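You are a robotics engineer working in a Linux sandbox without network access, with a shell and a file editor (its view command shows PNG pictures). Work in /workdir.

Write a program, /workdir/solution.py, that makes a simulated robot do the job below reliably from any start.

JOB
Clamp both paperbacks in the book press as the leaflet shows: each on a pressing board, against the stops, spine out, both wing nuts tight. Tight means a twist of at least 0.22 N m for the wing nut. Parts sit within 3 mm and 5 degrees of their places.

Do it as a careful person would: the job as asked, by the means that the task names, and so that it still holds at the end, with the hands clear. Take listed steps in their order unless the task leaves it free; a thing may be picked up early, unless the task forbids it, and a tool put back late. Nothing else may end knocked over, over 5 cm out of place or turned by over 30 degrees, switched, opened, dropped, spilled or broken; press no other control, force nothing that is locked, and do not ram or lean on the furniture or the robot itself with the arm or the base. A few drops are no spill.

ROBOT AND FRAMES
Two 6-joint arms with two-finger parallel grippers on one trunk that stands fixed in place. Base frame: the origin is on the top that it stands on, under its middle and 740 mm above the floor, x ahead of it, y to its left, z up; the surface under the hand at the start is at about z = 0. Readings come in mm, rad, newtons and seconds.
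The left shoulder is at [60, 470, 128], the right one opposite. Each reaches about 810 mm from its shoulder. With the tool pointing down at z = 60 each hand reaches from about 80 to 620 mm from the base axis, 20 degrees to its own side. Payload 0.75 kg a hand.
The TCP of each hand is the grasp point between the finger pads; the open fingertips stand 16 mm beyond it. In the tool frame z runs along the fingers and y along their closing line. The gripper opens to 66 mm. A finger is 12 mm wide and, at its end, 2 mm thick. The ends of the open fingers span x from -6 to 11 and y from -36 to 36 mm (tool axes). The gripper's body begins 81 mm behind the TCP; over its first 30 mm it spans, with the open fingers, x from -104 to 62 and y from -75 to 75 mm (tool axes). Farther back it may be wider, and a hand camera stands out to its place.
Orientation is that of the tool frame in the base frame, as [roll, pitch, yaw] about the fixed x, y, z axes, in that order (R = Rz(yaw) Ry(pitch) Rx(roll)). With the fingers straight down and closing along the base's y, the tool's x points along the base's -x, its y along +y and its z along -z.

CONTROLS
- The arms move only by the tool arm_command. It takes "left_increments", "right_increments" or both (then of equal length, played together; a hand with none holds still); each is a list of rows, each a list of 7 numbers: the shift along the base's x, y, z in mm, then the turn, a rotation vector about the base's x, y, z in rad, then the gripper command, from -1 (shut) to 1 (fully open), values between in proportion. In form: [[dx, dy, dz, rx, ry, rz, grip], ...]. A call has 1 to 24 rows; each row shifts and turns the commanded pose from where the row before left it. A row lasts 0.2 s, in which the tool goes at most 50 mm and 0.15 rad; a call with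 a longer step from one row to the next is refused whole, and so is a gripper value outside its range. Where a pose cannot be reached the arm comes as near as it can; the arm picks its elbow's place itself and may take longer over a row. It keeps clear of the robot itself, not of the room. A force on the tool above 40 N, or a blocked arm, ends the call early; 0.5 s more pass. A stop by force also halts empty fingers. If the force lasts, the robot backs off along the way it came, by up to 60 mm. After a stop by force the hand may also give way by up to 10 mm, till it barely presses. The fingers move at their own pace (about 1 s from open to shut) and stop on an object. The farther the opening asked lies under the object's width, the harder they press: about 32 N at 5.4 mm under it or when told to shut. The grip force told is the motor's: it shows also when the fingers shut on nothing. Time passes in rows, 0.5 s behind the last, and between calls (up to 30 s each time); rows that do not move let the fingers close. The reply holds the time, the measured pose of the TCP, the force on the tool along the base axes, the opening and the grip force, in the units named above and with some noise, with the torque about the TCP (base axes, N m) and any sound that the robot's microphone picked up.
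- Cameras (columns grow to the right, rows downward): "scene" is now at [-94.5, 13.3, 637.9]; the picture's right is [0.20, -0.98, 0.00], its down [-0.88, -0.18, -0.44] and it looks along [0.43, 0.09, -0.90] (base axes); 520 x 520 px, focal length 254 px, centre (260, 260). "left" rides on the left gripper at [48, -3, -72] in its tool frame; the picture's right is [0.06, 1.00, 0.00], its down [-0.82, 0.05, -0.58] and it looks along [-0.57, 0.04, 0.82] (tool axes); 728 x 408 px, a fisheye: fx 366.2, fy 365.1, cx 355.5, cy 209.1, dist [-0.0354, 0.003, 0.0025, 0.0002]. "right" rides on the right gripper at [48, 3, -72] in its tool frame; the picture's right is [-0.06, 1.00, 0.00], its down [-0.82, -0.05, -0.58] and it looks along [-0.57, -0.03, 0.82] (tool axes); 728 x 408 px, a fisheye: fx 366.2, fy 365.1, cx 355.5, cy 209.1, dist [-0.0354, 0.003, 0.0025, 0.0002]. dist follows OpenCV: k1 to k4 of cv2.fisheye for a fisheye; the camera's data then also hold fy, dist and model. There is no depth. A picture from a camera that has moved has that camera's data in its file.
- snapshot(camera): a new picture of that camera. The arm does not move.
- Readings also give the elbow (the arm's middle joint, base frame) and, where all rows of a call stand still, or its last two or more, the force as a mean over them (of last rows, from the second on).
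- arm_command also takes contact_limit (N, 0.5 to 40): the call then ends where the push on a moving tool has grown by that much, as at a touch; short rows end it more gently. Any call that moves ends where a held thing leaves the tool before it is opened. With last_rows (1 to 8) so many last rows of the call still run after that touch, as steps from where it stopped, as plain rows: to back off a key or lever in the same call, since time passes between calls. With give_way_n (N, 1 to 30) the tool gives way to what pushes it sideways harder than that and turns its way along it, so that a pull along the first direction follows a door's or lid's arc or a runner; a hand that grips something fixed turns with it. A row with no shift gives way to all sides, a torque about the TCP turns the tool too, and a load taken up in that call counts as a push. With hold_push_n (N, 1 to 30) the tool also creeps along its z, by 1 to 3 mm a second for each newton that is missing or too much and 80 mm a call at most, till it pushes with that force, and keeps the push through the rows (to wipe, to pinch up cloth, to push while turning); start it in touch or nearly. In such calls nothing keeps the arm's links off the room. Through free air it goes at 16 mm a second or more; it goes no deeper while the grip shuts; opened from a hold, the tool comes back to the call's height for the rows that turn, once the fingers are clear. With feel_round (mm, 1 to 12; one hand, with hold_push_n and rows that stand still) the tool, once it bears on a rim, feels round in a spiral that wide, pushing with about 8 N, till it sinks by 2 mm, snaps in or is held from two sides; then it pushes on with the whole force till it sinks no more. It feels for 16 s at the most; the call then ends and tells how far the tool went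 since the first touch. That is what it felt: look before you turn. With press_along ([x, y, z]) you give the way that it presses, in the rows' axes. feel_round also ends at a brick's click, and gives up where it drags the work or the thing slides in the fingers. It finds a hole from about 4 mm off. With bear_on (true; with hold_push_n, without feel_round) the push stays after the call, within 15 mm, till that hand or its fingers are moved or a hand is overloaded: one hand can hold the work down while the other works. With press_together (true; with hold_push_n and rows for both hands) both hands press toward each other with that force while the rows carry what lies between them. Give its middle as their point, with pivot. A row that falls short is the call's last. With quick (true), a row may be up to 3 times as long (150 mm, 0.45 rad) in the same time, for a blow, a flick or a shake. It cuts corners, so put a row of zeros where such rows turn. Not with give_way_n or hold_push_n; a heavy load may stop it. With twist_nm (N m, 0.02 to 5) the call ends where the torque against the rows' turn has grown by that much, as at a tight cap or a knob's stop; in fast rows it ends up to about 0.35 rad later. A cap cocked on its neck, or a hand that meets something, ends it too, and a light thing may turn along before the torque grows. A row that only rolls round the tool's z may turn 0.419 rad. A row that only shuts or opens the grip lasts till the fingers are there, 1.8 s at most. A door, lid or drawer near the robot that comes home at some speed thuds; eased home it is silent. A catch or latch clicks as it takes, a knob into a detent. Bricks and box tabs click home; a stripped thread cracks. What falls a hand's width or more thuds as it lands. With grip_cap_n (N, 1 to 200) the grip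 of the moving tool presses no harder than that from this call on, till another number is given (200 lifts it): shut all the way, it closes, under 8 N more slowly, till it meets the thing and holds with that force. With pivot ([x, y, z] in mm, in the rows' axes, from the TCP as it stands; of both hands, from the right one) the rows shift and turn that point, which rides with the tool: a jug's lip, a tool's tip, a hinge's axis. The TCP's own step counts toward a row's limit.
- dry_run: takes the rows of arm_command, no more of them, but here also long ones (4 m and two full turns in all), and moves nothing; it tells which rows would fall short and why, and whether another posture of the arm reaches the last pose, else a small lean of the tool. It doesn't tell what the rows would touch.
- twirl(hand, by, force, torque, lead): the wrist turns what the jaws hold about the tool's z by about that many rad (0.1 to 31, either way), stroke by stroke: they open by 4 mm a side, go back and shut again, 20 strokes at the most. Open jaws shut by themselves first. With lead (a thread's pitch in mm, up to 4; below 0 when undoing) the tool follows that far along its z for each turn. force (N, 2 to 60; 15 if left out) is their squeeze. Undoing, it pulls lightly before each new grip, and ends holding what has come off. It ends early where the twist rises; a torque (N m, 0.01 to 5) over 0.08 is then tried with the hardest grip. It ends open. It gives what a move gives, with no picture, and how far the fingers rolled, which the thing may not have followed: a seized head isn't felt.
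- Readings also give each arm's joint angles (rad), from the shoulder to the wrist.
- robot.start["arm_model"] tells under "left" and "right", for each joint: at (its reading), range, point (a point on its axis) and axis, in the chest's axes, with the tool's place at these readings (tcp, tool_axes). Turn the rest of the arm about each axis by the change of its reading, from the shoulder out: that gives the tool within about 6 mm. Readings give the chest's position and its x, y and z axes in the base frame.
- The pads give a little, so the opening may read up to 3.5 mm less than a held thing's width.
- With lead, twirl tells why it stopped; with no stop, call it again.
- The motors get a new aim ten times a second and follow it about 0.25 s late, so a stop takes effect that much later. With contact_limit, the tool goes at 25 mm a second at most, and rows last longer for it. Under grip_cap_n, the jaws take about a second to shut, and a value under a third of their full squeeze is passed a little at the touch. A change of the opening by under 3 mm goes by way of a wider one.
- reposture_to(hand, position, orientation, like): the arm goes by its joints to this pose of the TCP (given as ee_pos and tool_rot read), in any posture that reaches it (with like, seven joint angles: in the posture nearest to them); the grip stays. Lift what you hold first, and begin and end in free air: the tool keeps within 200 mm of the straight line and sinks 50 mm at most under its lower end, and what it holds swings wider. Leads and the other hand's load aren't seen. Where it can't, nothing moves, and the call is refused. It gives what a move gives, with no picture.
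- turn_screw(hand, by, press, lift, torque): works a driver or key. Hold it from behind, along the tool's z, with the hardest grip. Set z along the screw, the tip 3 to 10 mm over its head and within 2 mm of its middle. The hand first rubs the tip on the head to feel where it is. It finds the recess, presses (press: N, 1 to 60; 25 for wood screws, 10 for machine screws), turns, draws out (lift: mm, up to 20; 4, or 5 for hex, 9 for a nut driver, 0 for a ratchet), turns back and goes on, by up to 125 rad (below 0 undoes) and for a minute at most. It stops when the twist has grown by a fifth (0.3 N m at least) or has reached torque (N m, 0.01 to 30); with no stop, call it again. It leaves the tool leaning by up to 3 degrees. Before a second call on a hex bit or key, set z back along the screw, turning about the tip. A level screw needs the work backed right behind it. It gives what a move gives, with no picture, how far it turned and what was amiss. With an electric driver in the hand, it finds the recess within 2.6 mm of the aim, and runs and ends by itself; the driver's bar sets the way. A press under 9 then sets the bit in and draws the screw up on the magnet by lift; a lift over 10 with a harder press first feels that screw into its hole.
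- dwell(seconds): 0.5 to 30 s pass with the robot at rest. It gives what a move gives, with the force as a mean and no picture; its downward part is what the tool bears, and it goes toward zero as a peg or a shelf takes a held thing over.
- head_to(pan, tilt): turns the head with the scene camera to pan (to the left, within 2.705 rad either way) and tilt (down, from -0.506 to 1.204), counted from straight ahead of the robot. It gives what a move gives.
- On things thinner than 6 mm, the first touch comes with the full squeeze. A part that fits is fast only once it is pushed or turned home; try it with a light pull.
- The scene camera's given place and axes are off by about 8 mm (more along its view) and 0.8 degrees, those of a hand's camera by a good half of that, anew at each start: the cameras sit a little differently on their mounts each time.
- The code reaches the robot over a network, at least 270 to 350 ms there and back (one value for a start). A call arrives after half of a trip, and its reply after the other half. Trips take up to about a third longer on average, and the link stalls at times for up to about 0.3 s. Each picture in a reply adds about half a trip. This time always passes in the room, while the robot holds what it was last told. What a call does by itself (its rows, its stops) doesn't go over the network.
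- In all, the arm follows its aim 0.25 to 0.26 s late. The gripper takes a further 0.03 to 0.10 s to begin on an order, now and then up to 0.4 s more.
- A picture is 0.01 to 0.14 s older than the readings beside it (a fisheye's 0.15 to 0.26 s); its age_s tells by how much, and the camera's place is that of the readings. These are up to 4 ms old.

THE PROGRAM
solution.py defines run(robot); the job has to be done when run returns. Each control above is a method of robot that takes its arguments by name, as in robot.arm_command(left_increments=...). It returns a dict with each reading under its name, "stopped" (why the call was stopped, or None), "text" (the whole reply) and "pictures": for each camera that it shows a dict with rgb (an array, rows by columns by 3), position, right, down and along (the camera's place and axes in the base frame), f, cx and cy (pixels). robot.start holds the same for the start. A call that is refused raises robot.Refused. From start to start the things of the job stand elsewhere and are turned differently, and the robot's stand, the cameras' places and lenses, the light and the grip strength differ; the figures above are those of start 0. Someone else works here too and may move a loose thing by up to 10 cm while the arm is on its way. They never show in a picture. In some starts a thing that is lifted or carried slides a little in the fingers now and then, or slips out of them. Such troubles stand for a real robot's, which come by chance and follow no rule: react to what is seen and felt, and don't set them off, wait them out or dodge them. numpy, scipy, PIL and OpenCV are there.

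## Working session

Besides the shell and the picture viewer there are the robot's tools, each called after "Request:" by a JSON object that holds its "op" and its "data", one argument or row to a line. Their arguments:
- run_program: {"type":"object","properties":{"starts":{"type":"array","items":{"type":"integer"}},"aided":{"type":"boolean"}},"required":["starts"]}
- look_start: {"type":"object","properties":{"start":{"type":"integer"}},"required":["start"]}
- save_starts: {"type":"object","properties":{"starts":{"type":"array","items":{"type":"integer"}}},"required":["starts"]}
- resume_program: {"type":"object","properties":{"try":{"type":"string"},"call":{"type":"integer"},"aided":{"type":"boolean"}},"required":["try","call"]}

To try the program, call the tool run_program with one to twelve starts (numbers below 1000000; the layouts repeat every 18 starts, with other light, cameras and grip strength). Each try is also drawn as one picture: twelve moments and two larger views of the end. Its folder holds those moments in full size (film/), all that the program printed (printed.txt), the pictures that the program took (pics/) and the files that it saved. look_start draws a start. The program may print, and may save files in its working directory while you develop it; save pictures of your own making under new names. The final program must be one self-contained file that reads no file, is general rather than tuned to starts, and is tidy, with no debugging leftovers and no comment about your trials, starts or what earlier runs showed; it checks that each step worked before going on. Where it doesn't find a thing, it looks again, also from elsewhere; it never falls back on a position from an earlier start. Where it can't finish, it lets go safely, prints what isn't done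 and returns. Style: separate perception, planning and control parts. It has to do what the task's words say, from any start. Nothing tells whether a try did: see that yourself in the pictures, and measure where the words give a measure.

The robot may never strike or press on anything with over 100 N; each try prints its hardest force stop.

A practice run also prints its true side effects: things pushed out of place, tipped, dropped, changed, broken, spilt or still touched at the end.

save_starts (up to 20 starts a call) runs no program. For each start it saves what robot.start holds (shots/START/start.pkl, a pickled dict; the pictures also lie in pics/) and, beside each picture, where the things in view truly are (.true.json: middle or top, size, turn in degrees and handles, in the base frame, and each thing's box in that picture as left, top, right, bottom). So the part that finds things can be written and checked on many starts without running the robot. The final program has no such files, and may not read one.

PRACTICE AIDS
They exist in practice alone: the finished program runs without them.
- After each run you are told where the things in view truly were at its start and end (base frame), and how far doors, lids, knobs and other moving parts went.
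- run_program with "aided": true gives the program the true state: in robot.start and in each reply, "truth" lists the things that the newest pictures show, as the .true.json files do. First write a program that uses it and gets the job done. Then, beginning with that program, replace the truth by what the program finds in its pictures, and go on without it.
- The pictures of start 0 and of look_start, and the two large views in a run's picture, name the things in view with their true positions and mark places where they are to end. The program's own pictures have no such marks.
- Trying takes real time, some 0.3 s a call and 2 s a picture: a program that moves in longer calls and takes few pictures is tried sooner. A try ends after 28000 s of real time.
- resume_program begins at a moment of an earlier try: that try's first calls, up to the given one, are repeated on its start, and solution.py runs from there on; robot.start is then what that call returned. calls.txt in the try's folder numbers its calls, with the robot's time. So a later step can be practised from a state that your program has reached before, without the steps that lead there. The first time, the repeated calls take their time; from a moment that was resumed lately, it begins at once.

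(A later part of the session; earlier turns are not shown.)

```bash
cd /workdir && cat src/i_plan.py
```

```text
# ============================================================================
# Planning: which hand takes a thing how, and where it hands the thing over
# ============================================================================

# A thing's poses that one grasp has to serve, the first being where it rests
Stop = collections.namedtuple("Stop", "poses cost")
Leg = collections.namedtuple("Leg", "hand grasp stop final")

# Turning a nut with the fingertips: their gap, the roll before they meet the wings, and the wrist's range
STROKE_GAP, FREE_ROLL, ROLL_END = 24.0, 52 * DEG, 2.9

# A fallen book: how far it is lifted to hang free, and how far its middle stays from the table's edge
SCOOP_RISE, EDGE_MARGIN, DRAG_GAP = 90.0, 24.0, 30.0


def stop_at(pose, cost=0.0, rise=40.0):
    return Stop(np.array([pose, shift(rise / 2 * Z) @ pose, shift(rise * Z) @ pose]), cost)


def nearer_hand(point):
    return HANDS[int(point[1] < 0)]


def lowest(shape, pose):
    return carry(pose, shape.hull)[:, 2].min()


class Planner:
    """Chooses hands, grasps and places by reach and by room."""

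    LOW_THINGS, REGRASP = 36.0, 7.0
    BODY = np.array([(x, side * y, z) for x, y, z in ((62, 22, -62), (-104, 30, -81), (40, 75, -81), (-40, 75, -81)) for side in (-1, 1)])

    def __init__(self, world, router):
        self.world, self.router = world, router
        self.bare = lambda points: np.zeros(points.shape[:-1], bool)

    def strain(self, hand, tools):
        """How awkward these tool poses are; infinite where the arm can't take them.

        The hand's body comes down among the low things only where the table was seen to be bare.
        """
        layout, tools = tools.shape[:-2], tools.reshape(-1, 4, 4)
        joints, spare = self.world.joints_for(hand, tools)
        corners = tools[:, None, :3, 3] + self.BODY @ tools[:, :3, :3].transpose(0, 2, 1)
        heights = self.router.heights(corners)
        body = heights.min(1)
        allowed = self.router.allows(hand, joints, spare) & (body > 15)
        low = allowed & (body < self.LOW_THINGS)
        allowed[low] = (self.bare(corners[low] * (1, 1, 0)) | (heights[low] > self.LOW_THINGS)).all(1)
        room = self.world.drives[hand].arm.room(joints)
        cost = np.maximum(60 - spare, 0) / 10 + 5 * np.maximum(0.35 - room, 0) + np.arccos(np.clip(-tools[:, 2, 2], -1, 1))
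        cost += np.maximum(np.abs(joints[:, 3]) - 1, 0) + np.maximum(70 - body, 0) / 20 + 8 * low
        return np.where(allowed, cost, np.inf).reshape(layout)

    def roomy(self, hand, tools, gap, but=(), margin=3.0):
        """Whether the hand and its forearm keep off the things at all these tool poses."""
        obstacles = self.router.obstacles(but)
        return all(self.router.room(self.router.limbs(hand, joints, gap), obstacles, -margin - 3) > margin
                   for joints in self.world.joints_for(hand, tools)[0])

    def choose(self, options, but=(), gap=66.0, margin=3.0):
        """Of (cost, hand, tool poses) the cheapest that can be done, as (hand, tool poses)."""
        options = [(cost + self.strain(hand, np.array(tools)).max(), hand, tools) for cost, hand, tools in options]
        for cost, hand, tools in sorted(options, key=lambda option: option[0]):
            if np.isfinite(cost) and self.roomy(hand, tools, gap, but, margin):
                return hand, tools
        return None, None

    def viewpoint(self, hand, point, distance, unlike=()):
        """A tool pose from which the hand's camera looks at a point, near the present one or unlike others."""
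        options, now = [], self.world.tool(hand)
        for heading, lean, farther in itertools.product(range(0, 360, 30), (0, 20, 35, -12, -24), (1.0, 1.4)):
            tool = turn(heading * DEG * Z) @ turn(lean * DEG * Y) @ pointing(0 * Z, Y, -Z)
            tool = shift(point - carry(tool @ MOUNTS[hand], farther * distance * Z)) @ tool
            turns = [separation(tool, other)[1] for other in unlike]
            cost = -3 * min(*turns, 1.6) if turns else 2 * separation(tool, now)[1]
            options.append((cost + 12 * (lean < 0) + 12 * (farther > 1), hand, [tool]))
        _, tools = self.choose(options, margin=25.0)
        return tools and tools[0]

    def turner(self, nut):
        """The hand that can roll right round with its fingertips at a nut, and its lean as a rotation vector."""
        leans = [0 * Z] + [lean * DEG * np.array([np.cos(heading), np.sin(heading), 0])
                           for lean in range(4, 33, 4) for heading in np.arange(0, 360, 15) * DEG]
        options = []
        for hand, lean in itertools.product(HANDS, leans):
            tool = between_wings(self.world.pose(nut), lean)
            rolls = np.linspace(-ROLL_END, ROLL_END, 12) - self.world.joints_for(hand, tool)[0][5]
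            options.append((60 * lean @ lean, hand, [tool @ turn(roll * Z) for roll in rolls]))
        hand, tools = self.choose(options, [nut], STROKE_GAP)
        return hand, hand and angle_between(tools[0][:3, 2], -Z) * unit(np.cross(tools[0][:3, 2], Z))

    def pusher(self, book, face, way, gap):
        """The hand that can push a book's face so far up to this pose, and its pose in the face's frame."""
        options = [(cost, hand, [face @ tool, face @ shift(-(way + 14) * Y) @ tool]) for hand in HANDS for cost, tool in pushes(book, gap)]
        hand, tools = self.choose(options, [book], gap)
        return hand, hand and inverse(face) @ tools[0]

    def free_places(self, thing, bare, rests):
        """Stops on the bare table where a thing may be set down in one of these poses, at any turn."""
        places = np.array(list(itertools.product(range(-20, 500, 30), range(-300, 301, 30), [0])))
        stops = []
        for rest, yaw in itertools.product(rests, np.arange(0, 360, 30) * DEG):
            pose = turn(yaw * Z) @ rest
            footprint = carry(pose, thing.shape.hull) * (1, 1, 0)
            stops += [stop_at(shift(place) @ pose, self.REGRASP) for place in places[bare(places[:, None] + footprint).all(1)]]
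        return stops

    def makeshift_leg(self, thing, bare):
        """A leg that takes a small thing, held anyhow, to the bare table between the arms."""
        pose = self.world.pose(thing)
        rest = shift(*-pose[:2, 3], -lowest(thing.shape, pose)) @ pose
        places = [stop._replace(cost=np.hypot(*stop.poses[0][:2, 3] - (150, 0)) / 40) for stop in self.free_places(thing, bare, [rest])]
        leg = self.next_leg(thing, places, grasps=makeshift_grasps(thing.shape, pose), margin=12.0)
        return leg and leg._replace(final=False)

    def scoop(self, book, pose):
        """A leg with no stop that takes a book at this pose by a free edge, such that it can be stood up; or None."""
        grasps = [grasp for grasp in book.scoops if min((stand @ grasp.held)[2, 2] for stand in upright(book)) < -0.6]
        moves = ((0, 0), (0, 24), (0, 45), (SCOOP_RISE, 0))
        tools = np.array([[shift(rise * Z) @ pose @ grasp.pose @ shift(-back * Z) for rise, back in moves] for grasp in grasps])
        options = [(cost + grasp.cost / 2, hand, grasp, poses) for hand in HANDS
                   for cost, grasp, poses in zip(self.strain(hand, tools).max(1), grasps, tools) if np.isfinite(cost)]
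        for margin, (_, hand, grasp, poses) in itertools.product((3.0, 0.5), sorted(options, key=lambda option: option[0])):
            fingers = carry(poses[0], hand_shape(round(grasp.opening)).hull)
            if self.router.heights(fingers).min() > margin and self.roomy(hand, poses, grasp.opening, [book], margin):
                return Leg(hand, grasp, None, False)
        return None

    def slide(self, book, bare, edge):
        """The corners of the shortest free way on which a lying book slides out to where it can be scooped at the table's edge."""
        pose, obstacles = self.world.pose(book), self.router.obstacles([book])
        start = pose[:3, 3] * (1, 1, 0)

        def room(place):
            there = shift(place - start) @ pose
            footprint = carry(there, book.shape.hull) * (1, 1, 0)
            blocked = ~bare(footprint) & (footprint[:, 0] > edge + 20)
            return min(10, *(clearance(book.shape, there, *obstacle) for obstacle in obstacles)) - 100 * blocked.mean()

        ends = [np.array([edge + EDGE_MARGIN, side * y, 0]) for side in (-1, 1) for y in range(130, 301, 30)]
        ways = [np.array([start, (start[0] + ahead, end[1], 0), end]) for end in ends for ahead in (-120, -60, 0, 50)]
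        for way in sorted(ways, key=lambda way: np.linalg.norm(np.diff(way, axis=0), axis=1).sum()):
            places = np.linspace(way[:-1], way[1:], 16).reshape(-1, 3)
            free = all(room(place) > min(room(start) - 2, 6) for place in places) and places[:, 0].min() >= min(start[0], way[-1, 0])
            if free and self.scoop(book, shift(way[-1] - start) @ pose):
                return way[1:]
        return None

    def dragger(self, book, way):
        """The hand and its pose with which the fingertips can press on a lying book and drag it this far."""
        point = self.world.pose(book)[:3, 3] + (12, 0, book.shape.bounds[1, 2])
        options = []
        for hand, heading, lean in itertools.product(HANDS, np.arange(0, 360, 30) * DEG, (0, 20 * DEG)):
            tool = shift(point) @ turn(heading * Z) @ turn(lean * Y) @ pointing(0 * Z, Y, -Z) @ shift(-FINGERTIP * Z)
            tools = [tool, shift(way) @ tool, shift(way + 50 * Z) @ tool]
            options.append((unlikeness(tool, self.world.tool(hand)) / 100 + 5 * lean, hand, tools))
        hand, tools = self.choose(options, [book], DRAG_GAP)
        return hand, hand and tools[0]

    def next_leg(self, thing, targets, between=(), grasps=None, margin=-0.5, regrasp=False):
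        """The first leg of the cheapest way that takes a thing to one of the targets, by way of other places if need be.

        A held thing may have to be grasped anew before that.
        """
        pose, holder = self.world.pose(thing), self.world.holder(thing)
        ways = [(hand, grasp) for hand in HANDS for grasp in grasps or thing.grasps]
        if holder:
            tool = inverse(self.world.values[thing])
            alike = min(range(len(ways)), key=lambda i: unlikeness(ways[i][1].pose, tool))
            ways.append((holder, ways[alike][1]._replace(pose=tool)))
        stops = [stop_at(pose), *targets, *between]
        final = np.isin(np.arange(len(stops)), np.arange(len(targets)) + 1)
        poses, costs = np.array([stop.poses for stop in stops]), np.array([stop.cost for stop in stops])
        floors = np.array([min(lowest(thing.shape, stop.poses[0]), 12) for stop in stops])
        table = np.zeros((len(stops), len(ways)))
        for i, (hand, grasp) in enumerate(ways):
            tools = np.concatenate([poses @ grasp.pose, poses[:, :1] @ grasp.pose @ shift(-30 * Z)], axis=1)
            strain = self.strain(hand, tools).max(1)
            tips = tools[:, 0, 2, 3] + (tools[:, 0, 2, :3] @ FINGER_ENDS.T).min(1)
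            as_held = bool(holder) and i == len(ways) - 1
            allowed = ((tips > floors - 2.5) | as_held) & (final | (strain < 4.5) | (np.arange(len(stops)) == 0))
            table[:, i] = np.where(allowed, strain + grasp.cost / 2, np.inf)
        if holder:
            table[0] = [np.inf] * (len(ways) - 1) + [0]
            table[final & regrasp, -1] = np.inf
        for _ in range(400):
            chain = self.cheapest(table, costs, final)
            if chain is None:
                break
            tight = [(stop, way) for stop, way in chain
                     if not (holder and stop == 0)
                     and not self.serves(thing, stops[stop], *ways[way], margin if final[stop] else 12.0 if stop else -0.5)]
            if not tight:
                return Leg(*ways[chain[0][1]], stops[chain[1][0]], final[chain[1][0]])
            for stop, way in tight:
                table[stop, way] = np.inf
        return None

    def serves(self, thing, stop, hand, grasp, margin):
        """Whether there is room for a grasp at a stop."""
        return self.roomy(hand, stop.poses @ grasp.pose, grasp.opening, [thing], margin)

    @staticmethod
    def cheapest(table, costs, final):
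        """The cheapest chain of (stop, way) pairs from stop 0 to a final stop."""
        to_go = np.where(final, costs, np.inf)
        for _ in range(2):
            held = (table + to_go[:, None]).min(0)
            to_go = np.where(final, costs, costs + (table + held).min(1))
            to_go[0] = np.inf
        stop, chain = 0, []
        while not final[stop]:
            held = (table + to_go[:, None]).min(0)
            way = (table[stop] + held).argmin()
            if not np.isfinite(table[stop, way] + held[way]):
                return None
            chain += [(stop, way), ((table[:, way] + to_go).argmin(), way)]
            stop = chain[-1][0]
        return chain


def plate_stops(press, height):
    """A board or the platen at its height in the press, either way round, and over the studs."""
    return [Stop(np.array([press @ flat(0, 0, level, yaw) for level in (height + over, STUD_TOP, STUD_TOP + 12)]), cost)
            for yaw in (0, np.pi) for over, cost in ((6, 0.0), (12, 3 * Planner.REGRASP))]


def wiggle(size):
    """Shifts and turns that rub a plate's two holes round on the studs."""
    k = np.arange(1, 23)
    sizes = size * np.interp(k, (0, 4, 10, 19, 22), (0, 0, 1, 1, 0))
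    return np.column_stack([0.8 * sizes * np.cos(1.05 * k), sizes * np.sin(1.05 * k), sizes * np.sin(0.65 * k) / 130])


def star(size, heading):
    """Shifts and turns that rub a plate to and fro, each time in another direction."""
    k = np.arange(1, 23)
    sizes = size * np.interp(k, (0, 2, 19, 22), (0, 1, 1, 0))
    out, headings = sizes * np.sin(2 * np.pi * k / 7), heading + 0.15 * k
    return np.column_stack([out * np.cos(headings), out * np.sin(headings), sizes * np.sin(0.65 * k) / 325])


def guesses():
    """Shifts and turns at which to try a plate on the studs, the likeliest first."""
    steps = sorted(itertools.product((0, -1, 1), repeat=3), key=lambda step: np.abs(step).sum())
    return np.array([steps[0], *steps[:15]]) * (2.4, 2.4, DEG)


BOOK_SHORT, BOOK_RETREAT, END_GAP = 25.0, 34.0, 34.0


def book_tilted(book, height, tilt):
    """In the press's frame: a book that stands on its fore edge, short of the stops, with the spine raised."""
    return turn(-tilt * X, np.array([0, STOP_Y - BOOK_SHORT, height])) @ shift(-BOOK_SHORT * Y) @ book_seat(book, height)


def book_seat(book, height):
    return shift(0, STOP_Y - BOOK_WIDTH / 2, height + book.shape.bounds[1, 2])


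def book_stops(press, book, height):
    """A tilted book on its board, and where the hand would have it with the spine let down and in drawing back."""
    stops = []
    for tilt in np.array([30, 37, 44, 51, 58]) * DEG:
        tilted, spine = book_tilted(book, height, tilt), -BOOK_WIDTH / 2 * Y
        lowered = shift(carry(book_tilted(book, height, 0) - tilted, spine) - 6 * Y) @ tilted @ shift(17 * Z)
        stops.append(Stop(press @ np.array([tilted, lowered, lowered @ shift(-BOOK_RETREAT * Y)]), abs(tilt - 37 * DEG) * 6))
    return stops


def book_face(side):
    """In a book's frame, the middle of its spine (side 0) or of an end, with y pointing into the book."""
    return flat(side * BOOK_LENGTH / 2, 0, 0, side * np.pi / 2) if side else shift(0, -BOOK_WIDTH / 2, 0)


def pushes(book, gap):
    """Tool poses, in a face's frame, that meet a book with both fingertips so far apart; each with its cost."""
    options, thickness = [], np.ptp(book.shape.bounds[:, 2])
    for turned, lean, cant in itertools.product((0, 1), np.array([-30, -20, -10, 0, 10, 22, 35, 50, 60]) * DEG, (0, -7, 7)):
        tool = turn(cant / gap * Y) @ turn(lean * X) @ pointing(0 * Z, (2 * turned - 1) * X, -Z)
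        bulge = (thickness / 2 + 2) * max(np.tan(FINGER_TAPERS[turned] - lean), 0)
        tool = shift((0, -bulge, -2 + abs(cant) / 4) - carry(tool, FINGER_ENDS[turned])) @ tool
        options.append((2 * abs(lean - 22 * DEG) + bulge / 4 + abs(cant) / 3 + 2.5 * turned, tool))
    return options


def on_stud(side, level, yaw=0.0):
    return flat(side * STUD_X, 0, level, yaw)


def nut_stops(press, sides):
    """A nut on one of these studs at any turn: where its thread starts, and over the stud."""
    return [Stop(press @ np.array([on_stud(side, level, yaw) for level in (THREAD_START, STUD_TOP + 8, STUD_TOP + 24)]), 0.0)
            for side in sides for yaw in np.arange(0, 360, 15) * DEG]


def between_wings(nut, lean):
    """The tool pose with the fingertips on either side of a nut's hub, leaning by a rotation vector."""
    height = 11 + 9 * np.linalg.norm(lean)
    return shift(carry(nut, height * Z)) @ turn(lean) @ flat(0, 0, FINGERTIP, yaw_of(nut)) @ pointing(0 * Z, Y, -Z)
```

```bash
cd /workdir && cat src/b2_things.py src/g_route.py src/h_hand.py src/f_drive.py
```

```text
# A grasp without a width holds a thing only somehow; if it turns the thing in the fingers, it ends as held
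Grasp = collections.namedtuple("Grasp", "pose width opening cost held", defaults=[None])
STANDING = turn(-np.pi / 2 * X)


class Thing:
    """Something on the table, with the ways to grasp it.

    Its rests are the poses that it is looked for in, its tumbles those that it may fall into,
    and its stands those that it may be set down in. A book also has a cover, and scoops for when it has fallen.
    """

    def __init__(self, name, shape, rests=(), grasps=(), tumbles=(), spins=False):
        self.name, self.shape, self.grasps, self.spins = name, shape, grasps, spins
        self.rests, self.tumbles, self.stands = list(rests), list(tumbles), list(rests[:2])
        self.cover, self.scoops = None, []

    def shun(self, failed):
        """Makes a grasp that failed, and those like it, dearer."""
        self.grasps, self.scoops = ([grasp._replace(cost=grasp.cost + 6 * (unlikeness(grasp.pose, failed.pose) < 22)) for grasp in grasps]
                                    for grasps in (self.grasps, self.scoops))


def grasps_at(point, closing, along, leans, depth, width, spare, cost=0.0, sides=(1, -1)):
    """Grasps that meet a point at a depth behind the fingertips and lean about the closing line."""
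    return [Grasp(pointing(point, side * closing, along) @ turn(lean * DEG * Y) @ shift(-2.3 * (depth < 10.5), 0, depth - FINGERTIP),
                  width, min(width + spare, 66), cost + abs(lean) / 20)
            for side in sides for lean in leans]


def makeshift_grasps(shape, pose):
    """Level grasps from all sides of a small thing at this pose. They hold it somehow, so they have no width."""
    grasps = []
    for heading in np.arange(0, 180, 15) * DEG:
        frame = inverse(pose) @ turn(heading * Z)
        points = carry(inverse(frame), shape.edges[:, :3])
        low, high = points.min(0), points.max(0)
        middle = carry(frame, (points[:, 0].mean(), (low[1] + high[1]) / 2, low[2] + 8))
        grasps += grasps_at(middle, frame[:3, 1], -frame[:3, 2], (-42, -28, 0, 28, 42), 3.5, 0, high[1] - low[1] + 10)
    return grasps


def toppled(shape, tilt, roll):
    """The pose of a shape on the table that is rolled about its own z and then tilted, both in degrees."""
    pose = turn(tilt * DEG * X) @ turn(roll * DEG * Z)
    return shift(-carry(pose, shape.edges[:, :3])[:, 2].min() * Z) @ pose


def make_board():
    grasps = [grasp for end, (depth, cost) in itertools.product((-1, 1), ((10, 0.0), (5.9, 4.0)))
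              for grasp in grasps_at((end * 91, 0, 4.5), -end * Y, -Z, [0], depth, 40, 16, cost, sides=[1])]
    return Thing("pressing board", eared_shape("board", BOARD_THICK), [shift(0, 0, 0)], grasps)


def make_platen():
    return Thing("platen", platen_shape(), [shift(0, 0, 0)], grasps_at((0, 0, 36), Y, -Z, range(-30, 31, 10), 16, 20, 30))


def scoops(thickness):
    """Grasps all round a book, also canted against its covers so that the lower finger gets under a low edge."""
    grasps = []
    for quarter, place, cant in itertools.product(range(4), (-0.72, 0, 0.72), np.array([-35, -20, 0, 20, 35]) * DEG):
        length, width = (BOOK_WIDTH, BOOK_LENGTH) if quarter % 2 else (BOOK_LENGTH, BOOK_WIDTH)
        edge = turn(quarter * np.pi / 2 * Z) @ shift(place * length / 2, -width / 2, 0)
        depth, side = 20 - 10 * abs(cant), np.copysign(0.5, cant)
        span = thickness / np.cos(cant) + depth * abs(np.tan(cant))
        canted = edge @ shift(-side * thickness * Z) @ turn(-cant * X) @ shift(side * span * Z)
        cost = (0, 5, 8, 5)[quarter] + 3 * abs(place) + 4 * abs(cant)
        grasps += [Grasp(canted @ grasp.pose, 0, span + 10, grasp.cost, edge @ grasp.pose)
                   for grasp in grasps_at(0 * Z, Z, Y, range(-44, 45, 22), depth, 0, 0, cost)]
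    return grasps


def make_book(colour):
    shape = book_shape(colour)
    grasps = grasps_at((0, -BOOK_WIDTH / 2, 0), Z, Y, range(-45, 46, 15), 23, BOOK_THICK[colour], 26)
    angles = [(0, 0), (58, 0), (58, 90), *itertools.product((18, 38), (-45, 0, 45, 90)), *itertools.product((68, 90), (-15, 0, 15, 90))]
    book = Thing(f"{colour} paperback", shape, [shift(0, 0, BOOK_WIDTH / 2) @ STANDING], grasps, [toppled(shape, *pair) for pair in angles])
    book.cover, book.scoops = cover_shape(colour), scoops(BOOK_THICK[colour])
    return book


def upright(book):
    """A book's poses on its fore edge and on either end."""
    return book.rests + [shift(0, 0, BOOK_LENGTH / 2) @ turn(end * np.pi / 2 * Y) for end in (-1, 1)]


def make_nut():
    """It is held by the tips of its wings or by its hub; in a tight spot with less opening, or by one wing."""
    grasps = grasps_at((0, 0, 18), X, -Z, [0], 11, NUT_SPAN, 17)
    grasps += grasps_at((0, 0, 18), X, -Z, (-42, -30, -15, 15, 30, 42), 9, NUT_SPAN, 17, 1.0)
    grasps += grasps_at((0, 0, 18), X, -Z, (-117, -90, -80, 80, 90, 117), 2.5, NUT_SPAN, 14, 3.0)
    grasps += grasps_at((0, 0, 8), Y, -Z, (-42, -30, -15, 0, 15, 30, 42), 4, 16, 18, 2.0)
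    grasps += grasps_at((0, 0, 18), X, -Z, (-155, -140, 140, 155), 2.5, NUT_SPAN, 14, 3.0)
    grasps += [grasp._replace(opening=grasp.width + 7, cost=grasp.cost + 5) for grasp in grasps]
    for side in (-1, 1):
        grasps += grasps_at((side * 16, 0, 18), Y, -Z, (-25, 0, 25), 5, 4, 11, 16.0)
        grasps += grasps_at((0, 0, 18), carry(turn(side * 13 * DEG * Z), X), -Z, (-110, -90, -75, 75, 90, 110), 2.5, NUT_SPAN, 13, 4.0)
    shape = nut_shape()
    rests = [shift(0, 0, 0)] + [toppled(shape, *angles) for angles in ((117, 0), (90, -16), (90, 16))]
    tumbles = [toppled(shape, tilt, roll) for tilt in range(25, 180, 30) for roll in range(-60, 91, 30)]
    return Thing("wing nut", shape, rests, grasps, tumbles, spins=True)


# ============================================================================
# Planning: room to move
# ============================================================================

def box_distance(points, boxes):
    """The least distance of the points from the boxes; below 0 if one is inside."""
    out = np.abs(points[:, None] - boxes.mean(1)) - np.ptp(boxes, axis=1) / 2
    return (np.linalg.norm(np.maximum(out, 0), axis=2) + np.minimum(out.max(2), 0)).min()


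def clearance(shape, pose, other, other_pose, enough=40.0):
    """The distance between two solids, up to what is enough."""
    least, relative = enough, inverse(other_pose) @ pose
    for one, two, seen in ((shape, other, relative), (other, shape, inverse(relative))):
        points = carry(seen, one.hull)
        points = points[((points > two.bounds[0] - enough) & (points < two.bounds[1] + enough)).all(1)]
        if len(points):
            least = min(least, box_distance(points, two.boxes))
    return least


class Router:
    """Finds free ways for an arm among the things, the robot's body and the other arm."""

    SPARE_REACH, SPARE_ANGLE = 24.0, 0.1

    def __init__(self, world):
        self.world, self.body = world, body_shape([drive.arm.shoulder for drive in world.drives.values()])
        self.forearm, self.table_edge = limb_shape(world.drives["left"].arm.fore), -np.inf

    def heights(self, points):
        """How far points are over the table, or beyond its near edge."""
        return np.maximum(points[..., 2], 2 * (self.table_edge - points[..., 0]))

    def limbs(self, hand, joints, gap, load=()):
        """The solids of an arm at these readings; load holds shapes with their poses in the tool frame."""
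        frames = self.world.drives[hand].arm.frames(joints + self.world.values[hand, "offsets"])
        tool = frames[-1] @ self.world.values[hand, "slack"]
        return [(hand_shape(round(gap)), tool), (self.forearm, frames[2])] + [(shape, tool @ pose) for shape, pose in load]

    def load(self, hand, droop=0.0):
        """The held thing in the tool frame; if it is held far from its middle, also as it would hang after drooping."""
        thing = self.world.held(hand)
        if not thing:
            return []
        pose = self.world.values[thing]
        overhang = carry(pose, thing.shape.bounds.mean(0))[0]
        angles = {0.0, -droop * np.sign(overhang) * (abs(overhang) > 60)}
        return [(thing.shape, turn(angle * Y) @ pose) for angle in angles]

    def obstacles(self, but=(), beside=None):
        """The solids in the room; with a hand named, also the arm that works beside it."""
        world = self.world
        solids = [(thing.shape, world.pose(thing)) for thing in world.things if thing not in but and not world.holder(thing)]
        for hand, drive in world.drives.items():
            if beside not in (hand, None):
                solids += self.limbs(hand, drive.joints, drive.gap, self.load(hand))
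        return solids + [(self.body, np.eye(4))]

    def room(self, solids, obstacles, floor=0.0):
        heights = [self.heights(carry(pose, shape.hull)).min() - floor for shape, pose in solids]
        return min(heights + [clearance(*solid, *obstacle) for solid in solids for obstacle in obstacles])

    def allows(self, hand, joints, spare):
        within = self.world.drives[hand].arm.room(joints) > self.SPARE_ANGLE
        return (spare > self.SPARE_REACH) & within & (joints[..., 4] > 0.25) & (np.abs(joints[..., 3]) < 2.2)

    def line(self, hand, start, goal):
        """Joint readings along the straight way between two tool poses."""
        distance, angle = separation(start, goal)
        count = int(max(distance / 6, angle / 0.04)) + 2
        return self.world.joints_for(hand, [blend(start, goal, share) for share in np.linspace(0, 1, count)])[0]

    def drawn_in(self, hand, pose):
        """A tool pose moved towards the shoulder as far as the arm's reach asks."""
        inward = unit((self.world.drives[hand].arm.shoulder - carry(pose, -200 * Z)) * (1, 1, 0))
        poses = np.array([shift(drawn * inward) @ pose for drawn in range(0, 300, 4)])
        return poses[np.argmax(self.world.joints_for(hand, poses)[1] > self.SPARE_REACH)]

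    def way_out(self, hand, pose, height, aside):
        """The way from a tool pose up to a height and then aside towards the arm's shoulder, as legs."""
        top = self.drawn_in(hand, shift(max(height - pose[2, 3], 0) * Z) @ pose)
        outward = np.sign(self.world.drives[hand].arm.shoulder[1]) * Y
        return [self.line(hand, pose, top), self.line(hand, top, self.drawn_in(hand, shift(aside * outward) @ top))]

    def plain_corners(self, hand, start, end):
        """Joint readings to pass between two others: none, or the arm folded."""
        middle = (start + end) / 2
        return [[], [np.array([middle[0], -0.45, 1.75, 0, 1.75, middle[5]])]]

    def far_corners(self, hand, start, end):
        """Joint readings over the table to pass between two others, with the wrist rolled before or after."""
        side = np.sign(self.world.drives[hand].arm.shoulder[1])
        places = itertools.product((280, 420), side * np.array([-100, 120]), (240, 340))
        corners = [self.world.joints_for(hand, self.drawn_in(hand, pointing(place, Y, -Z)))[0] for place in places]
        return [[np.append(corner[:5], roll)] for corner in corners for roll in (start[5], end[5])]

    def ways(self, hand, goal, corners):
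        """Ways to a tool pose as legs of joint readings: direct, over ever greater heights, and round by the shoulder."""
        arm, ways = self.world.drives[hand].arm, []
        for aside, height in itertools.product((0, 130), (0, 200, 260, 320, 380)):
            out, back = (self.way_out(hand, pose, height, aside) for pose in (self.world.tool(hand), goal))
            for between in corners(hand, out[-1][-1], back[-1][-1]):
                marks = [out[-1][-1], *between, back[-1][-1]]
                across = [np.linspace(a, b, int(np.abs(a - b).max() / 0.03) + 2) for a, b in zip(marks, marks[1:])]
                legs = out + across + [leg[::-1] for leg in back[::-1]]
                ways.append([leg for leg in legs if np.ptp(leg, axis=0).max() > 1e-4] or legs[-1:])
        return [legs for legs in ways if all(map(arm.can_follow, legs))]

    def route(self, hand, goal, droop=0.0):
        """The first way to a tool pose that keeps the widest margin; None if all are too tight."""
        drive, obstacles, load = self.world.drives[hand], self.obstacles(beside=hand), self.load(hand, droop)

        @functools.cache
        def room_and_place(joints):
            joints = np.array(joints)
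            return self.room(self.limbs(hand, joints, drive.gap, load), obstacles, 25.0), drive.arm.tool(joints)[:3, 3]

        ends = [room_and_place(tuple(joints)) for joints in (drive.joints, self.world.joints_for(hand, goal)[0])]

        def free(joints, margin):
            room, place = room_and_place(tuple(joints))
            return room >= min([margin] + [near - 3 + margin / 160 * np.linalg.norm(place - end) for near, end in ends])

        for corners, margins in ((self.plain_corners, (25, 15)), (self.far_corners, (15,)), (self.plain_corners, (8,)), (self.far_corners, (8,))):
            for margin, legs in itertools.product(margins, self.ways(hand, goal, corners)):
                if all(free(joints, margin) for leg in legs for joints in leg[::3]):
                    return legs
        return None


class Hand:
    """Moves a tool to true poses."""

    def __init__(self, name, world, router):
        self.name, self.world, self.router, self.drive = name, world, router, world.drives[name]

    @property
    def pose(self):
        return self.world.tool(self.name)

    @property
    def home(self):
        shoulder = self.drive.arm.shoulder
        return pointing((shoulder[0] + 210, 1.06 * shoulder[1], 300), Y, -Z)

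    def paced(self, leg, pace):
        """A leg as rows of at most so many mm, that begin and end softly."""
        tools = [self.drive.arm.tool(joints) for joints in leg]
        gaps = np.array([separation(a, b) for a, b in zip(tools, tools[1:])])
        efforts = np.maximum.reduce([gaps[:, 0], 280 * gaps[:, 1], 260 * np.abs(np.diff(leg, axis=0)).max(1)])
        along = np.append(0, np.cumsum(efforts + 1e-9))
        count = int(np.ceil(along[-1] / pace)) + 2 * (along[-1] > 12)
        speeds = np.minimum(np.minimum(np.arange(count), np.arange(count)[::-1]) + 1, 3)
        marks = along[-1] * np.cumsum(speeds) / speeds.sum()
        return list(np.column_stack([np.interp(marks, along, column) for column in np.transpose(leg)]))

    def holding_at(self, pose):
        """The tool pose that brings the held thing to this pose."""
        return pose @ inverse(self.world.values[self.world.held(self.name)])

    def go(self, path, **options):
        """Follows joint readings; goes on after an alarm about a lost load if the fingers still have it."""
        gap, load = self.drive.gap, self.world.held(self.name)
        stopped = self.drive.follow(path, **options)
        if stopped and "left the tool" in stopped and abs(self.drive.gap - gap) < 2:
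            nearest = np.abs(np.array(path) - self.drive.joints).max(1).argmin()
            stopped = self.drive.follow(path[nearest:], **options)
        if load and (stopped or options.get("touching")):
            self.world.doubt(load, spread((0.8, 0.2, 0.8), (0.4, 2, 0.4), inverse(self.world.values[load])))
        require(not stopped, f"the {self.name} hand was {stopped}")

    def travel(self, goal):
        """Goes to a pose in free air, or as near as the arm reaches, round what is in the way."""
        self.drive.anchor()
        goal = self.router.drawn_in(self.name, goal)
        legs = self.router.route(self.name, goal, 15 * DEG) or self.router.route(self.name, goal)
        require(legs, f"the {self.name} hand has no free way")
        self.go([row for leg in legs for row in self.paced(leg, 24.0 if self.world.held(self.name) else 34.0)], rest=2)

    def park(self):
        if separation(self.pose, self.home)[0] > 40:
            self.travel(self.home)

    def glide(self, *goals, pace=12.0, **options):
        """Goes along straight lines."""
        poses = [self.pose, *goals]
        path = np.vstack([self.router.line(self.name, a, b) for a, b in zip(poses, poses[1:])])
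        require(np.abs(np.diff(path, axis=0)).max() < 0.3, f"the {self.name} arm can't follow the line")
        self.go(self.paced(path, pace), **options)

    def trace(self, poses, **options):
        """Passes through tool poses, one to a row, in touch with something."""
        self.go(self.world.joints_for(self.name, poses)[0], touching=True, **options)

    def settle(self, goal, within=0.8, tries=4, lever=100.0):
        """Goes to a pose and corrects till it is off by no more than this sideways."""
        for _ in range(tries):
            off = goal[:3, 3] - self.pose[:3, 3]
            if max(np.hypot(*off[:2]), abs(off[2]) / 1.5, lever * separation(goal, self.pose)[1]) < within:
                break
            self.glide(goal, pace=8.0)

    def withdraw(self, distance):
        self.glide(self.router.drawn_in(self.name, self.pose @ shift(-distance * Z)))

    def lift(self, height, **options):
        self.glide(self.router.drawn_in(self.name, shift(height * Z) @ self.pose), **options)


# ============================================================================
# Control: one arm's motion
# ============================================================================

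class Link:
    """The robot with its newest readings."""

    def __init__(self, robot):
        self.robot, self.readings = robot, dict(robot.start)

    def call(self, control, **arguments):
        try:
            reply = getattr(self.robot, control)(**arguments)
        except self.robot.Refused as refusal:
            raise Trouble(f"{control} was refused: {refusal}") from refusal
        self.readings.update(reply)
        return reply


class Drive:
    """Moves an arm's joint readings along paths, leading each joint by its friction and its load."""

    BAND = np.array([1.3, 12.5, 4.5, 0.8, 3.5, 2.8]) / 1000
    NOTCH = np.array([0.9, 1.0, 1.2, 1.8, 1.8, 1.8]) / 1000
    STIFFNESS = np.array([400, 380, 400, 150, 150, 60]) * 1000.0
    OPEN = 66.0

    def __init__(self, link, hand):
        self.link, self.hand = link, hand
        self.arm = Kinematics(link.readings["arm_model"][hand], link.readings["chest position"])
        self.aim, self.sag, self.lead = self.joints, np.zeros(6), np.zeros(6)
        self.opening, self.anchored = self.OPEN, False

    def read(self, name):
        return np.array(self.link.readings[f"{self.hand}_{name}"])

    @property
    def joints(self):
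        return self.read("joint angles")[self.arm.used] * self.arm.signs

    @property
    def gap(self):
        return float(self.read("finger_gap"))

    def anchor(self):
        """Makes the commanded pose a known one again, as it isn't at first and after a stop."""
        if not self.anchored:
            self.anchored, aim = True, self.joints + self.sag
            pose, like = self.arm.tool(aim), self.read("joint angles").tolist()
            self.link.call("reposture_to", hand=self.hand, position=pose[:3, 3].tolist(), like=like,
                           orientation=Rotation.from_matrix(pose[:3, :3]).as_euler("xyz").tolist())
            self.aim, self.lead = aim, np.zeros(6)

    def send(self, steps, **options):
        """Plays rows of shifts and turns; returns why they were stopped, if they were."""
        grip = float(np.clip(2 * self.opening / self.OPEN - 1, -1, 1))
        rows = [[*map(float, step), grip] for step in steps]
        for first in range(0, len(rows), 24):
            reply = self.link.call("arm_command", **{f"{self.hand}_increments": rows[first:first + 24]}, **options)
            if reply["stopped"]:
                self.aim, self.lead, self.anchored = self.joints, np.zeros(6), False
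                return reply["stopped"]
        return None

    def open_to(self, opening):
        if opening != self.opening:
            self.opening = opening
            self.send(np.zeros((1, 6)))

    def roll(self, angle, pace=0.4, **options):
        """Turns the last joint alone, clockwise as seen from behind the tool."""
        count, axis = int(abs(angle) / pace) + 1, self.arm.tool(self.aim)[:3, 2]
        self.aim = self.aim + angle * np.eye(6)[5]
        return self.send([np.r_[0 * Z, axis * angle / count]] * count + [np.zeros(6)] * 2, **options)

    @property
    def twist(self):
        """The torque that the last joint gives, clockwise as seen from behind the tool."""
        return float(-self.read("torque") @ self.arm.tool(self.joints)[:3, 2])

    def follow(self, path, touching=False, push=(0, 0, 0), rest=1, **options):
        """Passes through these joint readings, one to a row, while a push of the tool (N) builds up.

        In touch with something, a lag isn't taken for sag.
        """
        start = previous = self.joints
        pose, steps, plain = self.arm.tool(self.aim), [], self.aim - self.lead
        side = np.clip((plain - start - self.sag) / self.BAND, -1, 1)
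        needed = np.abs(np.array(path) - start).max(0) > self.NOTCH
        lead = np.r_[push, np.cross(pose[:3, 3], push)] @ self.arm.screws(start) / self.STIFFNESS
        for joints, fresh in zip(path, np.minimum(np.arange(1, len(path) + 1) / min(len(path), 4), 1)):
            side = np.clip(side + 2 * (joints - previous) / self.NOTCH, -1, 1)
            self.aim = np.where(needed, joints + self.sag + side * self.BAND, plain) + fresh * lead + (1 - fresh) * self.lead
            previous, before, pose = joints, pose, self.arm.tool(self.aim)
            step = np.concatenate([pose[:3, 3] - before[:3, 3], rotation_of(pose @ inverse(before))])
            parts = int(max(np.linalg.norm(step[:3]) / 49, np.linalg.norm(step[3:]) / 0.149)) + 1
            steps += [step / parts] * parts
        self.lead = lead
        stopped = self.send(steps + [np.zeros(6)] * rest, **options)
        if not touching and not stopped:
            lag = self.aim - self.joints
            slid = np.abs(self.joints - start) > 3 * self.NOTCH
            self.sag = np.where(slid, lag - side * self.BAND, np.clip(self.sag, lag - self.BAND, lag + self.BAND))
        return stopped
```

```bash
cd /workdir && cat dev/dbg.py dev/b1.py dev/b_x.py dev/drop.py; cat /tmp/t4.py
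```

```text
import time,pickle
np.set_printoptions(suppress=True,precision=1,linewidth=190)
_log=open('log.txt','w');_t0=time.time();_S={}
def log(*a):
    print('[%3d]'%_S.get('n',0),*a,file=_log);_log.flush()
def tw(T): return to_twist(T)*[1,1,1,1/DEG,1/DEG,1/DEG]
_call=Link.call
def _c(self,control,**k):
    r=_call(self,control,**k);_S['n']=_S.get('n',0)+1;_S['link']=self
    if r.get('stopped'): log('STOPPED',control,r['stopped'])
    for w in('thud','click','crack','sound'):
        if w in r.get('text',''): log('SOUND',[l for l in r['text'].split('\n') if w in l]);break
    if r.get('truth'): _S.setdefault('truth',{}).update({n:[t for t in r['truth'] if t['name']==n] for n in{t['name'] for t in r['truth']}})
    return r
Link.call=_c
def truth(name):
    return [(t['centre'],t['yaw'],t['tilt']) for t in _S.get('truth',{}).get(name,[])]
_pic=Eyes.picture
def _p(self,name,**k):
    p=_pic(self,name,**k);p.n=_S['n'];p.k=_S['k']=_S.get('k',0)+1;p.over=p.data['rgb'][:,:,::-1].copy();return p
Eyes.picture=_p
def _draw(p,shape,T,col,screens=()):
    s=Sighting(p,shape,T,screens)
    for x in s.pixels[s.clear]: cv2.circle(p.over,tuple((x*8).round().astype(int)),6,col,-1,cv2.LINE_AA,3)
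    cv2.imwrite('ov_%04d_%s.jpg'%(p.n,p.name),p.over[::-1,::-1] if p.name!='scene' else p.over,[1,88])
_match=match
def match(picture,shape,expected,cov,screens=()):
    f=_match(picture,shape,expected,cov,screens)
    if _S.get('record'):
        with open('matches.pkl','ab') as o: pickle.dump(dict(n=picture.n,k=picture.k,name=picture.name,clear=np.packbits(picture.clear>0),white=_S['job'].eyes.white[picture.name],what=_S.get('what'),colour=shape.colour,expected=expected,cov=cov,screens=[(a.boxes,b) for a,b in screens],pose=f.pose,share=f.share,count=f.count,contrast=f.contrast),o)
    _S.setdefault('fits',[]).append(f);return f
_see=Eyes.see
def _s(self,p,thing,**k):
    _S['what']=thing.name;w=self.world;rel=w.relation(p.name,p,thing);P0=w.pose(thing);_S['fits']=[];sc=self.screens(p,[thing]);cov=w.covariance.copy()
    f=_see(self,p,thing,**k);g=f or _S['fits'][0]
    c2=w.covariance;w.covariance=cov;chi=w.weigh(g,rel)[2];w.covariance=c2
    _draw(p,thing.shape,g.pose,(0,0,255) if f else (255,0,255),sc)
    _S['what']=None;P=w.pose(thing);mid=shift(thing.shape.bounds.mean(0))
    log(' see',p.name,thing.name,'OK' if f else 'FAIL',' '.join('(%d %.2f %.2f)'%(x.count,x.share,x.contrast) for x in _S['fits']),'chi %.0f'%chi,'d',tw(inverse(rel[0]@mid)@g.pose@mid),'at',(P@mid)[:3,3],'yaw %.1f'%(yaw_of(P)/DEG),'up',P[:3,2]/DEG,('held %s'%tw(_S['job'].grasps[w.holder(thing)].pose@w.values[thing]) if w.holder(thing) else ''))
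    return f
Eyes.see=_s
def state(h,goal=None,tag=''):
    d=h.drive;P=h.pose
    log(tag,h.name,'at',P[:3,3],('err %s %s'%(P[:3,3]-goal[:3,3],rotation_of(P@inverse(goal))/DEG) if goal is not None else ''),'F',d.read('contact_force'),'T',np.array2string(d.read('torque'),precision=2),'gap',d.gap,d.read('grasp_force'))
def calib(w):
    for h in HANDS: log(h,'off',w.values[h,'offsets']/DEG,'sd',np.sqrt(np.diag(w.covariance)[w.slots[h,'offsets']])/DEG,'mount',tw(inverse(MOUNTS[h])@w.values[h,'mount']),'slack',tw(w.values[h,'slack']))
    log('scene',tw(w.values['scene']))

_leg=Planner.next_leg
def _l(self,thing,targets,between=(),**k):
    t=time.process_time();r=_leg(self,thing,targets,between,**k)
    log('PLAN',thing.name,'places',len(between),'%.1fs'%(time.process_time()-t),r and (r.hand,'grasp',[i for i,g in enumerate(thing.grasps) if g is r.grasp],'final' if r.final else 'via',tw(r.stop.poses[0])))
    return r
Planner.next_leg=_l
_wrap0=Planner.scoop
def _sc(self,book,pose):
    r=_wrap0(self,book,pose);log('SCOOP',pose[:3,3],r and (r.hand,tw(r.grasp.pose),'cost %.1f'%r.grasp.cost));return r
Planner.scoop=_sc
def everything(j): return [j.press,j.leaflet]+j.boards+j.books+[j.platen]+j.nuts+[j.rack,j.clutter]
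def save(j,tag):
    E=everything(j);k=lambda x:E.index(x) if isinstance(x,Thing) else x;w=j.world
    d=dict(values={k(a):v for a,v in w.values.items()},slots={k(a):v for a,v in w.slots.items()},cov=w.covariance,carrier={k(a):k(b) for a,b in w.carrier.items()},last=w.last,
      drives={h:(x.aim,x.sag,x.opening,x.lead) for h,x in w.drives.items()},readings={a:v for a,v in j.link.readings.items() if a!='truth'},white=j.eyes.white,doubtful={k(a):v for a,v in j.eyes.doubtful.items()},grasps={h:tuple(g) for h,g in j.grasps.items()},clutter=j.clutter.shape.boxes,n=_S['n'],extra=_S.get('extra'))
    pickle.dump(d,open('%s.pkl'%tag,'wb'));log('SAVED',tag,'call',_S['n'])
def load(robot,path):
    d=pickle.load(open(path,'rb'))
    class R:
        start={**d['readings'],**{k:v for k,v in robot.start.items() if k!='pictures'},'pictures':pickle.load(open('/workdir/shots/0/start.pkl','rb'))['pictures']}
        def __getattr__(s,n): return getattr(robot,n)
    j=Job(R());E=everything(j);k=lambda x:E[x] if isinstance(x,int) else x;w=j.world
    w.values={k(a):v for a,v in d['values'].items()};w.slots={k(a):v for a,v in d['slots'].items()};w.covariance=d['cov'];w.carrier={k(a):k(b) for a,b in d['carrier'].items()};w.last=d['last']
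    for h,x in w.drives.items():
        x.aim,x.sag,x.opening,x.lead=d['drives'][h];log(h,'joint diff',(x.joints-np.array(d['readings'][h+'_joint angles'])[x.arm.used]*x.arm.signs)*1000)
    j.clutter.shape.boxes=d.get('clutter',j.clutter.shape.boxes);j.eyes.white=d['white'];j.eyes.doubtful={k(a):v for a,v in d['doubtful'].items()} if 'doubtful' in d else {k(a):v<32 for a,v in d['pixels'].items()};j.grasps={h:Grasp(*g) for h,g in d['grasps'].items()};_S['n']=d['n'];_S['job']=j;_S['extra']=d.get('extra')
    return j

_follow=Drive.follow
def _fo(self,path,touching=False,**k):
    q0=self.joints;r=_follow(self,path,touching,**k)
    if _S.get('record'):
        with open('drive.pkl','ab') as o: pickle.dump(dict(n=_S['n'],hand=self.hand,q0=q0,goal=np.array(path[-1]),before=np.array(path[max(-2,-len(path))]),q=self.joints,aim=self.aim,sag=self.sag,touching=touching,F=self.read('contact_force'),T=self.read('torque'),tool=self.arm.tool(self.joints),screws=self.arm.screws(self.joints),held=getattr(_S['job'].world.held(self.hand),'name',None)),o)
    return r
Drive.follow=_fo

import traceback
import builtins;_print=builtins.print
def print(*a,**k):
    _print(*a,**k)
    if 'file' not in k: log('PRINT',*a)
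def _wrap(cls,name,before=None,after=None):
    f=getattr(cls,name)
    @functools.wraps(f)
    def g(self,*a,**k):
        if before: before(self,*a,**k)
        r=f(self,*a,**k)
        if after: after(self,r,*a,**k)
        return r
    setattr(cls,name,g)
def _ch(j,r,hand,*a,**k):
    t=j.world.held(hand.name);state(hand,None,'hold')
    if np.hypot(*j.in_press(t)[:2,3])<160: log('   in press',t.name,tw(j.in_press(t)),'holes %s'%j.holes(t)[:,2] if t in j.boards+[j.platen] else '')
_wrap(Job,'check_hold',after=_ch)
_wrap(Job,'inspect',after=lambda j,r,h,t:log('INSPECT',t.name,r,tw(j.in_press(t))))
_wrap(Job,'push_book',before=lambda j,b,h,s,e:log('PUSH',s,'%.1f'%e,j.misfit(b,h)/(1,1,DEG)),after=lambda j,r,b,h,s,e:log('PUSHED',s,r,j.misfit(b,h)/(1,1,DEG)))
_wrap(Job,'seat_book',after=lambda j,r,b,h:log('SEATED',j.misfit(b,h)/(1,1,DEG)))
_wrap(Job,'drag',after=lambda j,r,b,w:log('DRAG',w,j.middle_of(b),'edge',j.router.table_edge))
_wrap(Planner,'slide',after=lambda j,r,*a:log('SLIDE',r if r is None else r.tolist()))
_wrap(Job,'get_clear',before=lambda j,h:state(h,None,'CLEAR'))
_wrap(Job,'calibrate',after=lambda j,r:calib(j.world))
_wrap(Job,'scan',after=lambda j,r,*a:log('SCAN',[(t.name[:5],list(map(round,j.middle_of(t))),round(yaw_of(j.world.pose(t))/DEG)) for t in j.world.things if t not in j.world.carrier and t is not j.clutter]))
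_wrap(Planner,'turner',after=lambda p,r,n:_S.__setitem__('turner',r))
def _rn(j,h,n):
    _S['rolls']=[];_S['j6']=h.drive.joints[5];_S['off']=(inverse(j.world.pose(n))@h.pose@shift(16*Z))[:3,3]
_wrap(Job,'reach_nut',after=_rn)
_wrap(Drive,'roll',after=lambda d,r,a,*x,**k:_S.setdefault('rolls',[]).append('%.0f:%.2f'%((d.joints[5]-_S.get('j6',0))/DEG,d.twist)))
_wrap(Job,'turn_nut',after=lambda j,r,n,limit=None:log('TURN',j.nuts.index(n),_S['turner'][0],'lean %.0f'%(np.linalg.norm(_S['turner'][1])/DEG),'limit',limit,r,'level %.1f'%j.nut_level(n),'off',_S['off'],' '.join(_S['rolls'])))
def _at(j,step):
    _S['job']=j;_S['step']=_S.get('step',-1)+1;log('STEP',_S['step'],getattr(step,'func',step).__name__,'t',j.link.readings['time_s'],'cpu %.0f'%time.process_time())
    if _S['step']: save(j,'step%d'%_S['step'])
_wrap(Job,'attempt',before=_at)
_att=Job.attempt
def _a2(j,step):
    try: return _att(j,step)
    except Exception: log('CRASH',traceback.format_exc()[-900:]);raise
Job.attempt=_a2
_wrap(Router,'route',after=lambda s,r,h,g,d=0:(r is None) and log('NOROUTE',h,'%.2f'%d,g[:3,3]))
_run=run
def run(robot):
    _S['step']=-1;_S['n']=0;_S['record']=type(robot).__name__!='Mock'
    try: _run(robot)
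    except Exception: print(traceback.format_exc()[-700:])
def resume(robot,path,step):
    j=load(robot,path);steps=j.steps()[step:];_S['step']=step-1
    try:
        while steps and j.attempt(steps[0][1]): steps.pop(0)
        j.leave();print('left',len(steps))
    except Exception: print(traceback.format_exc()[-700:])
_wrap(Job,'examine',after=lambda j,r,th,pt,*a:log('EXAMINE',pt,[(t.name[:5],list(map(round,j.middle_of(t))),round(yaw_of(j.world.pose(t))/DEG),'%.2f %.2f'%tuple(j.world.pose(t)[2,[0,2]])) for t in j.kind_of(th) if t in j.world.values]))
import sys;args=sys.argv[1:];__name__='x'
exec(open('/workdir/dev/plan_test.py').read())
def cases():
    for s in (0,1,3,5,6,8,12,13):
        for k in (0,1):
            if (s,k) in((3,1),(13,1)): continue
            yield s,k
def loaded(s,k):
    class R: start={}
    d=pickle.load(open(f'/workdir/runs/036_start{s}/shots{k}.pkl','rb'))
    j=load(R(),f'/workdir/runs/036_start{s}/fallen{k}.pkl')
    return j,d
def pic(d,i):
    name,data,clear,cam=d['shots'][i];p=Picture(data,d['white'][name]);p.clear=np.float32(clear);p.name=name;p.over=data['rgb'][:,:,::-1].copy();p.n=0
    return p,cam
def find_book(j,book,point,name=None):
    name=name or nearer_hand(point);shape=book.shape;j.world.forget(book)
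    j.view(name,point,280);p=j.eyes.picture(name);cam=j.world.camera(name,p);sc=j.eyes.screens(p)
    lying=[toppled(shape,0,0)]+[toppled(shape,t,r) for t in (18,) for r in (-45,0,45,90)]
    fits=discover(p,cam,shape,[shift(4*Z)@r for r in lying],sc,6.0,1,cover_shape(shape.colour))
    f=max(fits,key=lambda f:f.support);j.world.place(book,cam@f.pose,20,5);j.eyes.doubtful[book]=False;j.eyes.see(p,book);return f
def tr(n): print('truth',[(t['centre'],t['foot_top_z']) for t in _S.get('truth',{}).get(n,[])])
# practice only: opens the fingers somewhere in the first travel after a lift
_call2=Link.call
def _dc(self,control,**k):
    a=_S.get('drop')
    if a and control=='arm_command' and _S.get('intravel'):
        key=[x for x in k if x.endswith('_increments')][0];h=key.split('_')[0];w=_S['job'].world
        if w.held(h) is a['thing'] and a['lifts']==0:
            rows=k[key]
            for i,r in enumerate(rows):
                a['left']-=np.linalg.norm(r[:3])
                if a['left']<0:
                    rows=[list(x) for x in rows[:i+4]]
                    for x in rows[i:]: x[6]=0.5
                    r=_call2(self,control,**{key:rows});_S['drop']=None
                    d=w.drives[h];d.opening=49.5
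                    log('DROPPED',a['thing'].name,'near',w.tool(h)[:3,3]);_S['dropped']=a['thing']
                    return {**r,'stopped':'made to drop it'}
    return _call2(self,control,**k)
Link.call=_dc
_tr=Hand.travel
def _t2(self,goal):
    _S['intravel']=True
    try: return _tr(self,goal)
    finally: _S['intravel']=False
Hand.travel=_t2
def _tk(j,r,hand,thing,grasp):
    a=_S.get('drop')
    if a and r and a['thing'] is thing:
        a['lifts']=0 if (_S['leg'].final or a['first']) else 1
_wrap(Job,'take',after=_tk)
_wrap(Job,'first_leg',after=lambda j,r,*a:_S.__setitem__('leg',r))
def arm_drop(thing,rng,lo=40,hi=300):
    _S['drop']=dict(thing=thing,left=rng.uniform(lo,hi),first=rng.random()<0.5,lifts=1)
def seed_of(robot): return np.random.default_rng(int(abs(sum(robot.start['left_ee_pos'])+robot.start['pictures']['scene']['rgb'].sum()%1000)*10))
_gc=Job.get_clear
def _g2(j,hand):
    t=_S.get('dropped')
    if t is not None and j.world.held(hand.name) is t: j.world.forget(t);_S['dropped']=None
    return _gc(j,hand)
Job.get_clear=_g2
exec(open('/workdir/dev/b1.py').read())
out=pickle.load(open('/tmp/fallen.pkl','rb'))
for (s,k),P in out.items():
    j,d=loaded(s,k);book=j.books[k];w=j.world;t=time.time()
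    tr=d['truth'][book.name][0];P=P.copy();P[:3,3]=tr['centre'];w.place(book,P,1,1)
    p,cam=pic(d,0);j.planner.bare=j.eyes.bare_table(p,3)
    r=j.planner.scoop(book,P);t1=time.time();q=None
    if not r and P[2,3]<24:
        j.router.table_edge=e=j.eyes.table_edge(p,[side * y for side in (-1, 1) for y in range(150, 301, 30)])
        q=j.planner.slide(book,j.eyes.bare_table(p,1,[book]),e)
    _print(s,k,P[:3,3],'tilt %.0f'%(np.arccos(abs(P[2,2]))/DEG),'scoop',r and (r[0],r[1].pose[:3,3],'cost %.1f'%r[1].cost,'down %.2f'%(P@r[1].pose)[2,2]),'%.0fs'%(t1-t),'slide',q if q is None else q.tolist(),'%.0fs'%(time.time()-t1),flush=True)
# feasibility at the edge
j,d=loaded(12,0);book=j.books[0]
for e in (-120,-210,-300):
    j.router.table_edge=e
    for y in (-130,-190,-280):
        _print(e,y,[ (lambda r:r and '%.0f'%r.grasp.cost)(j.planner.scoop(book,flat(e+24,y,10,a*DEG))) for a in range(0,360,45)],flush=True)
```

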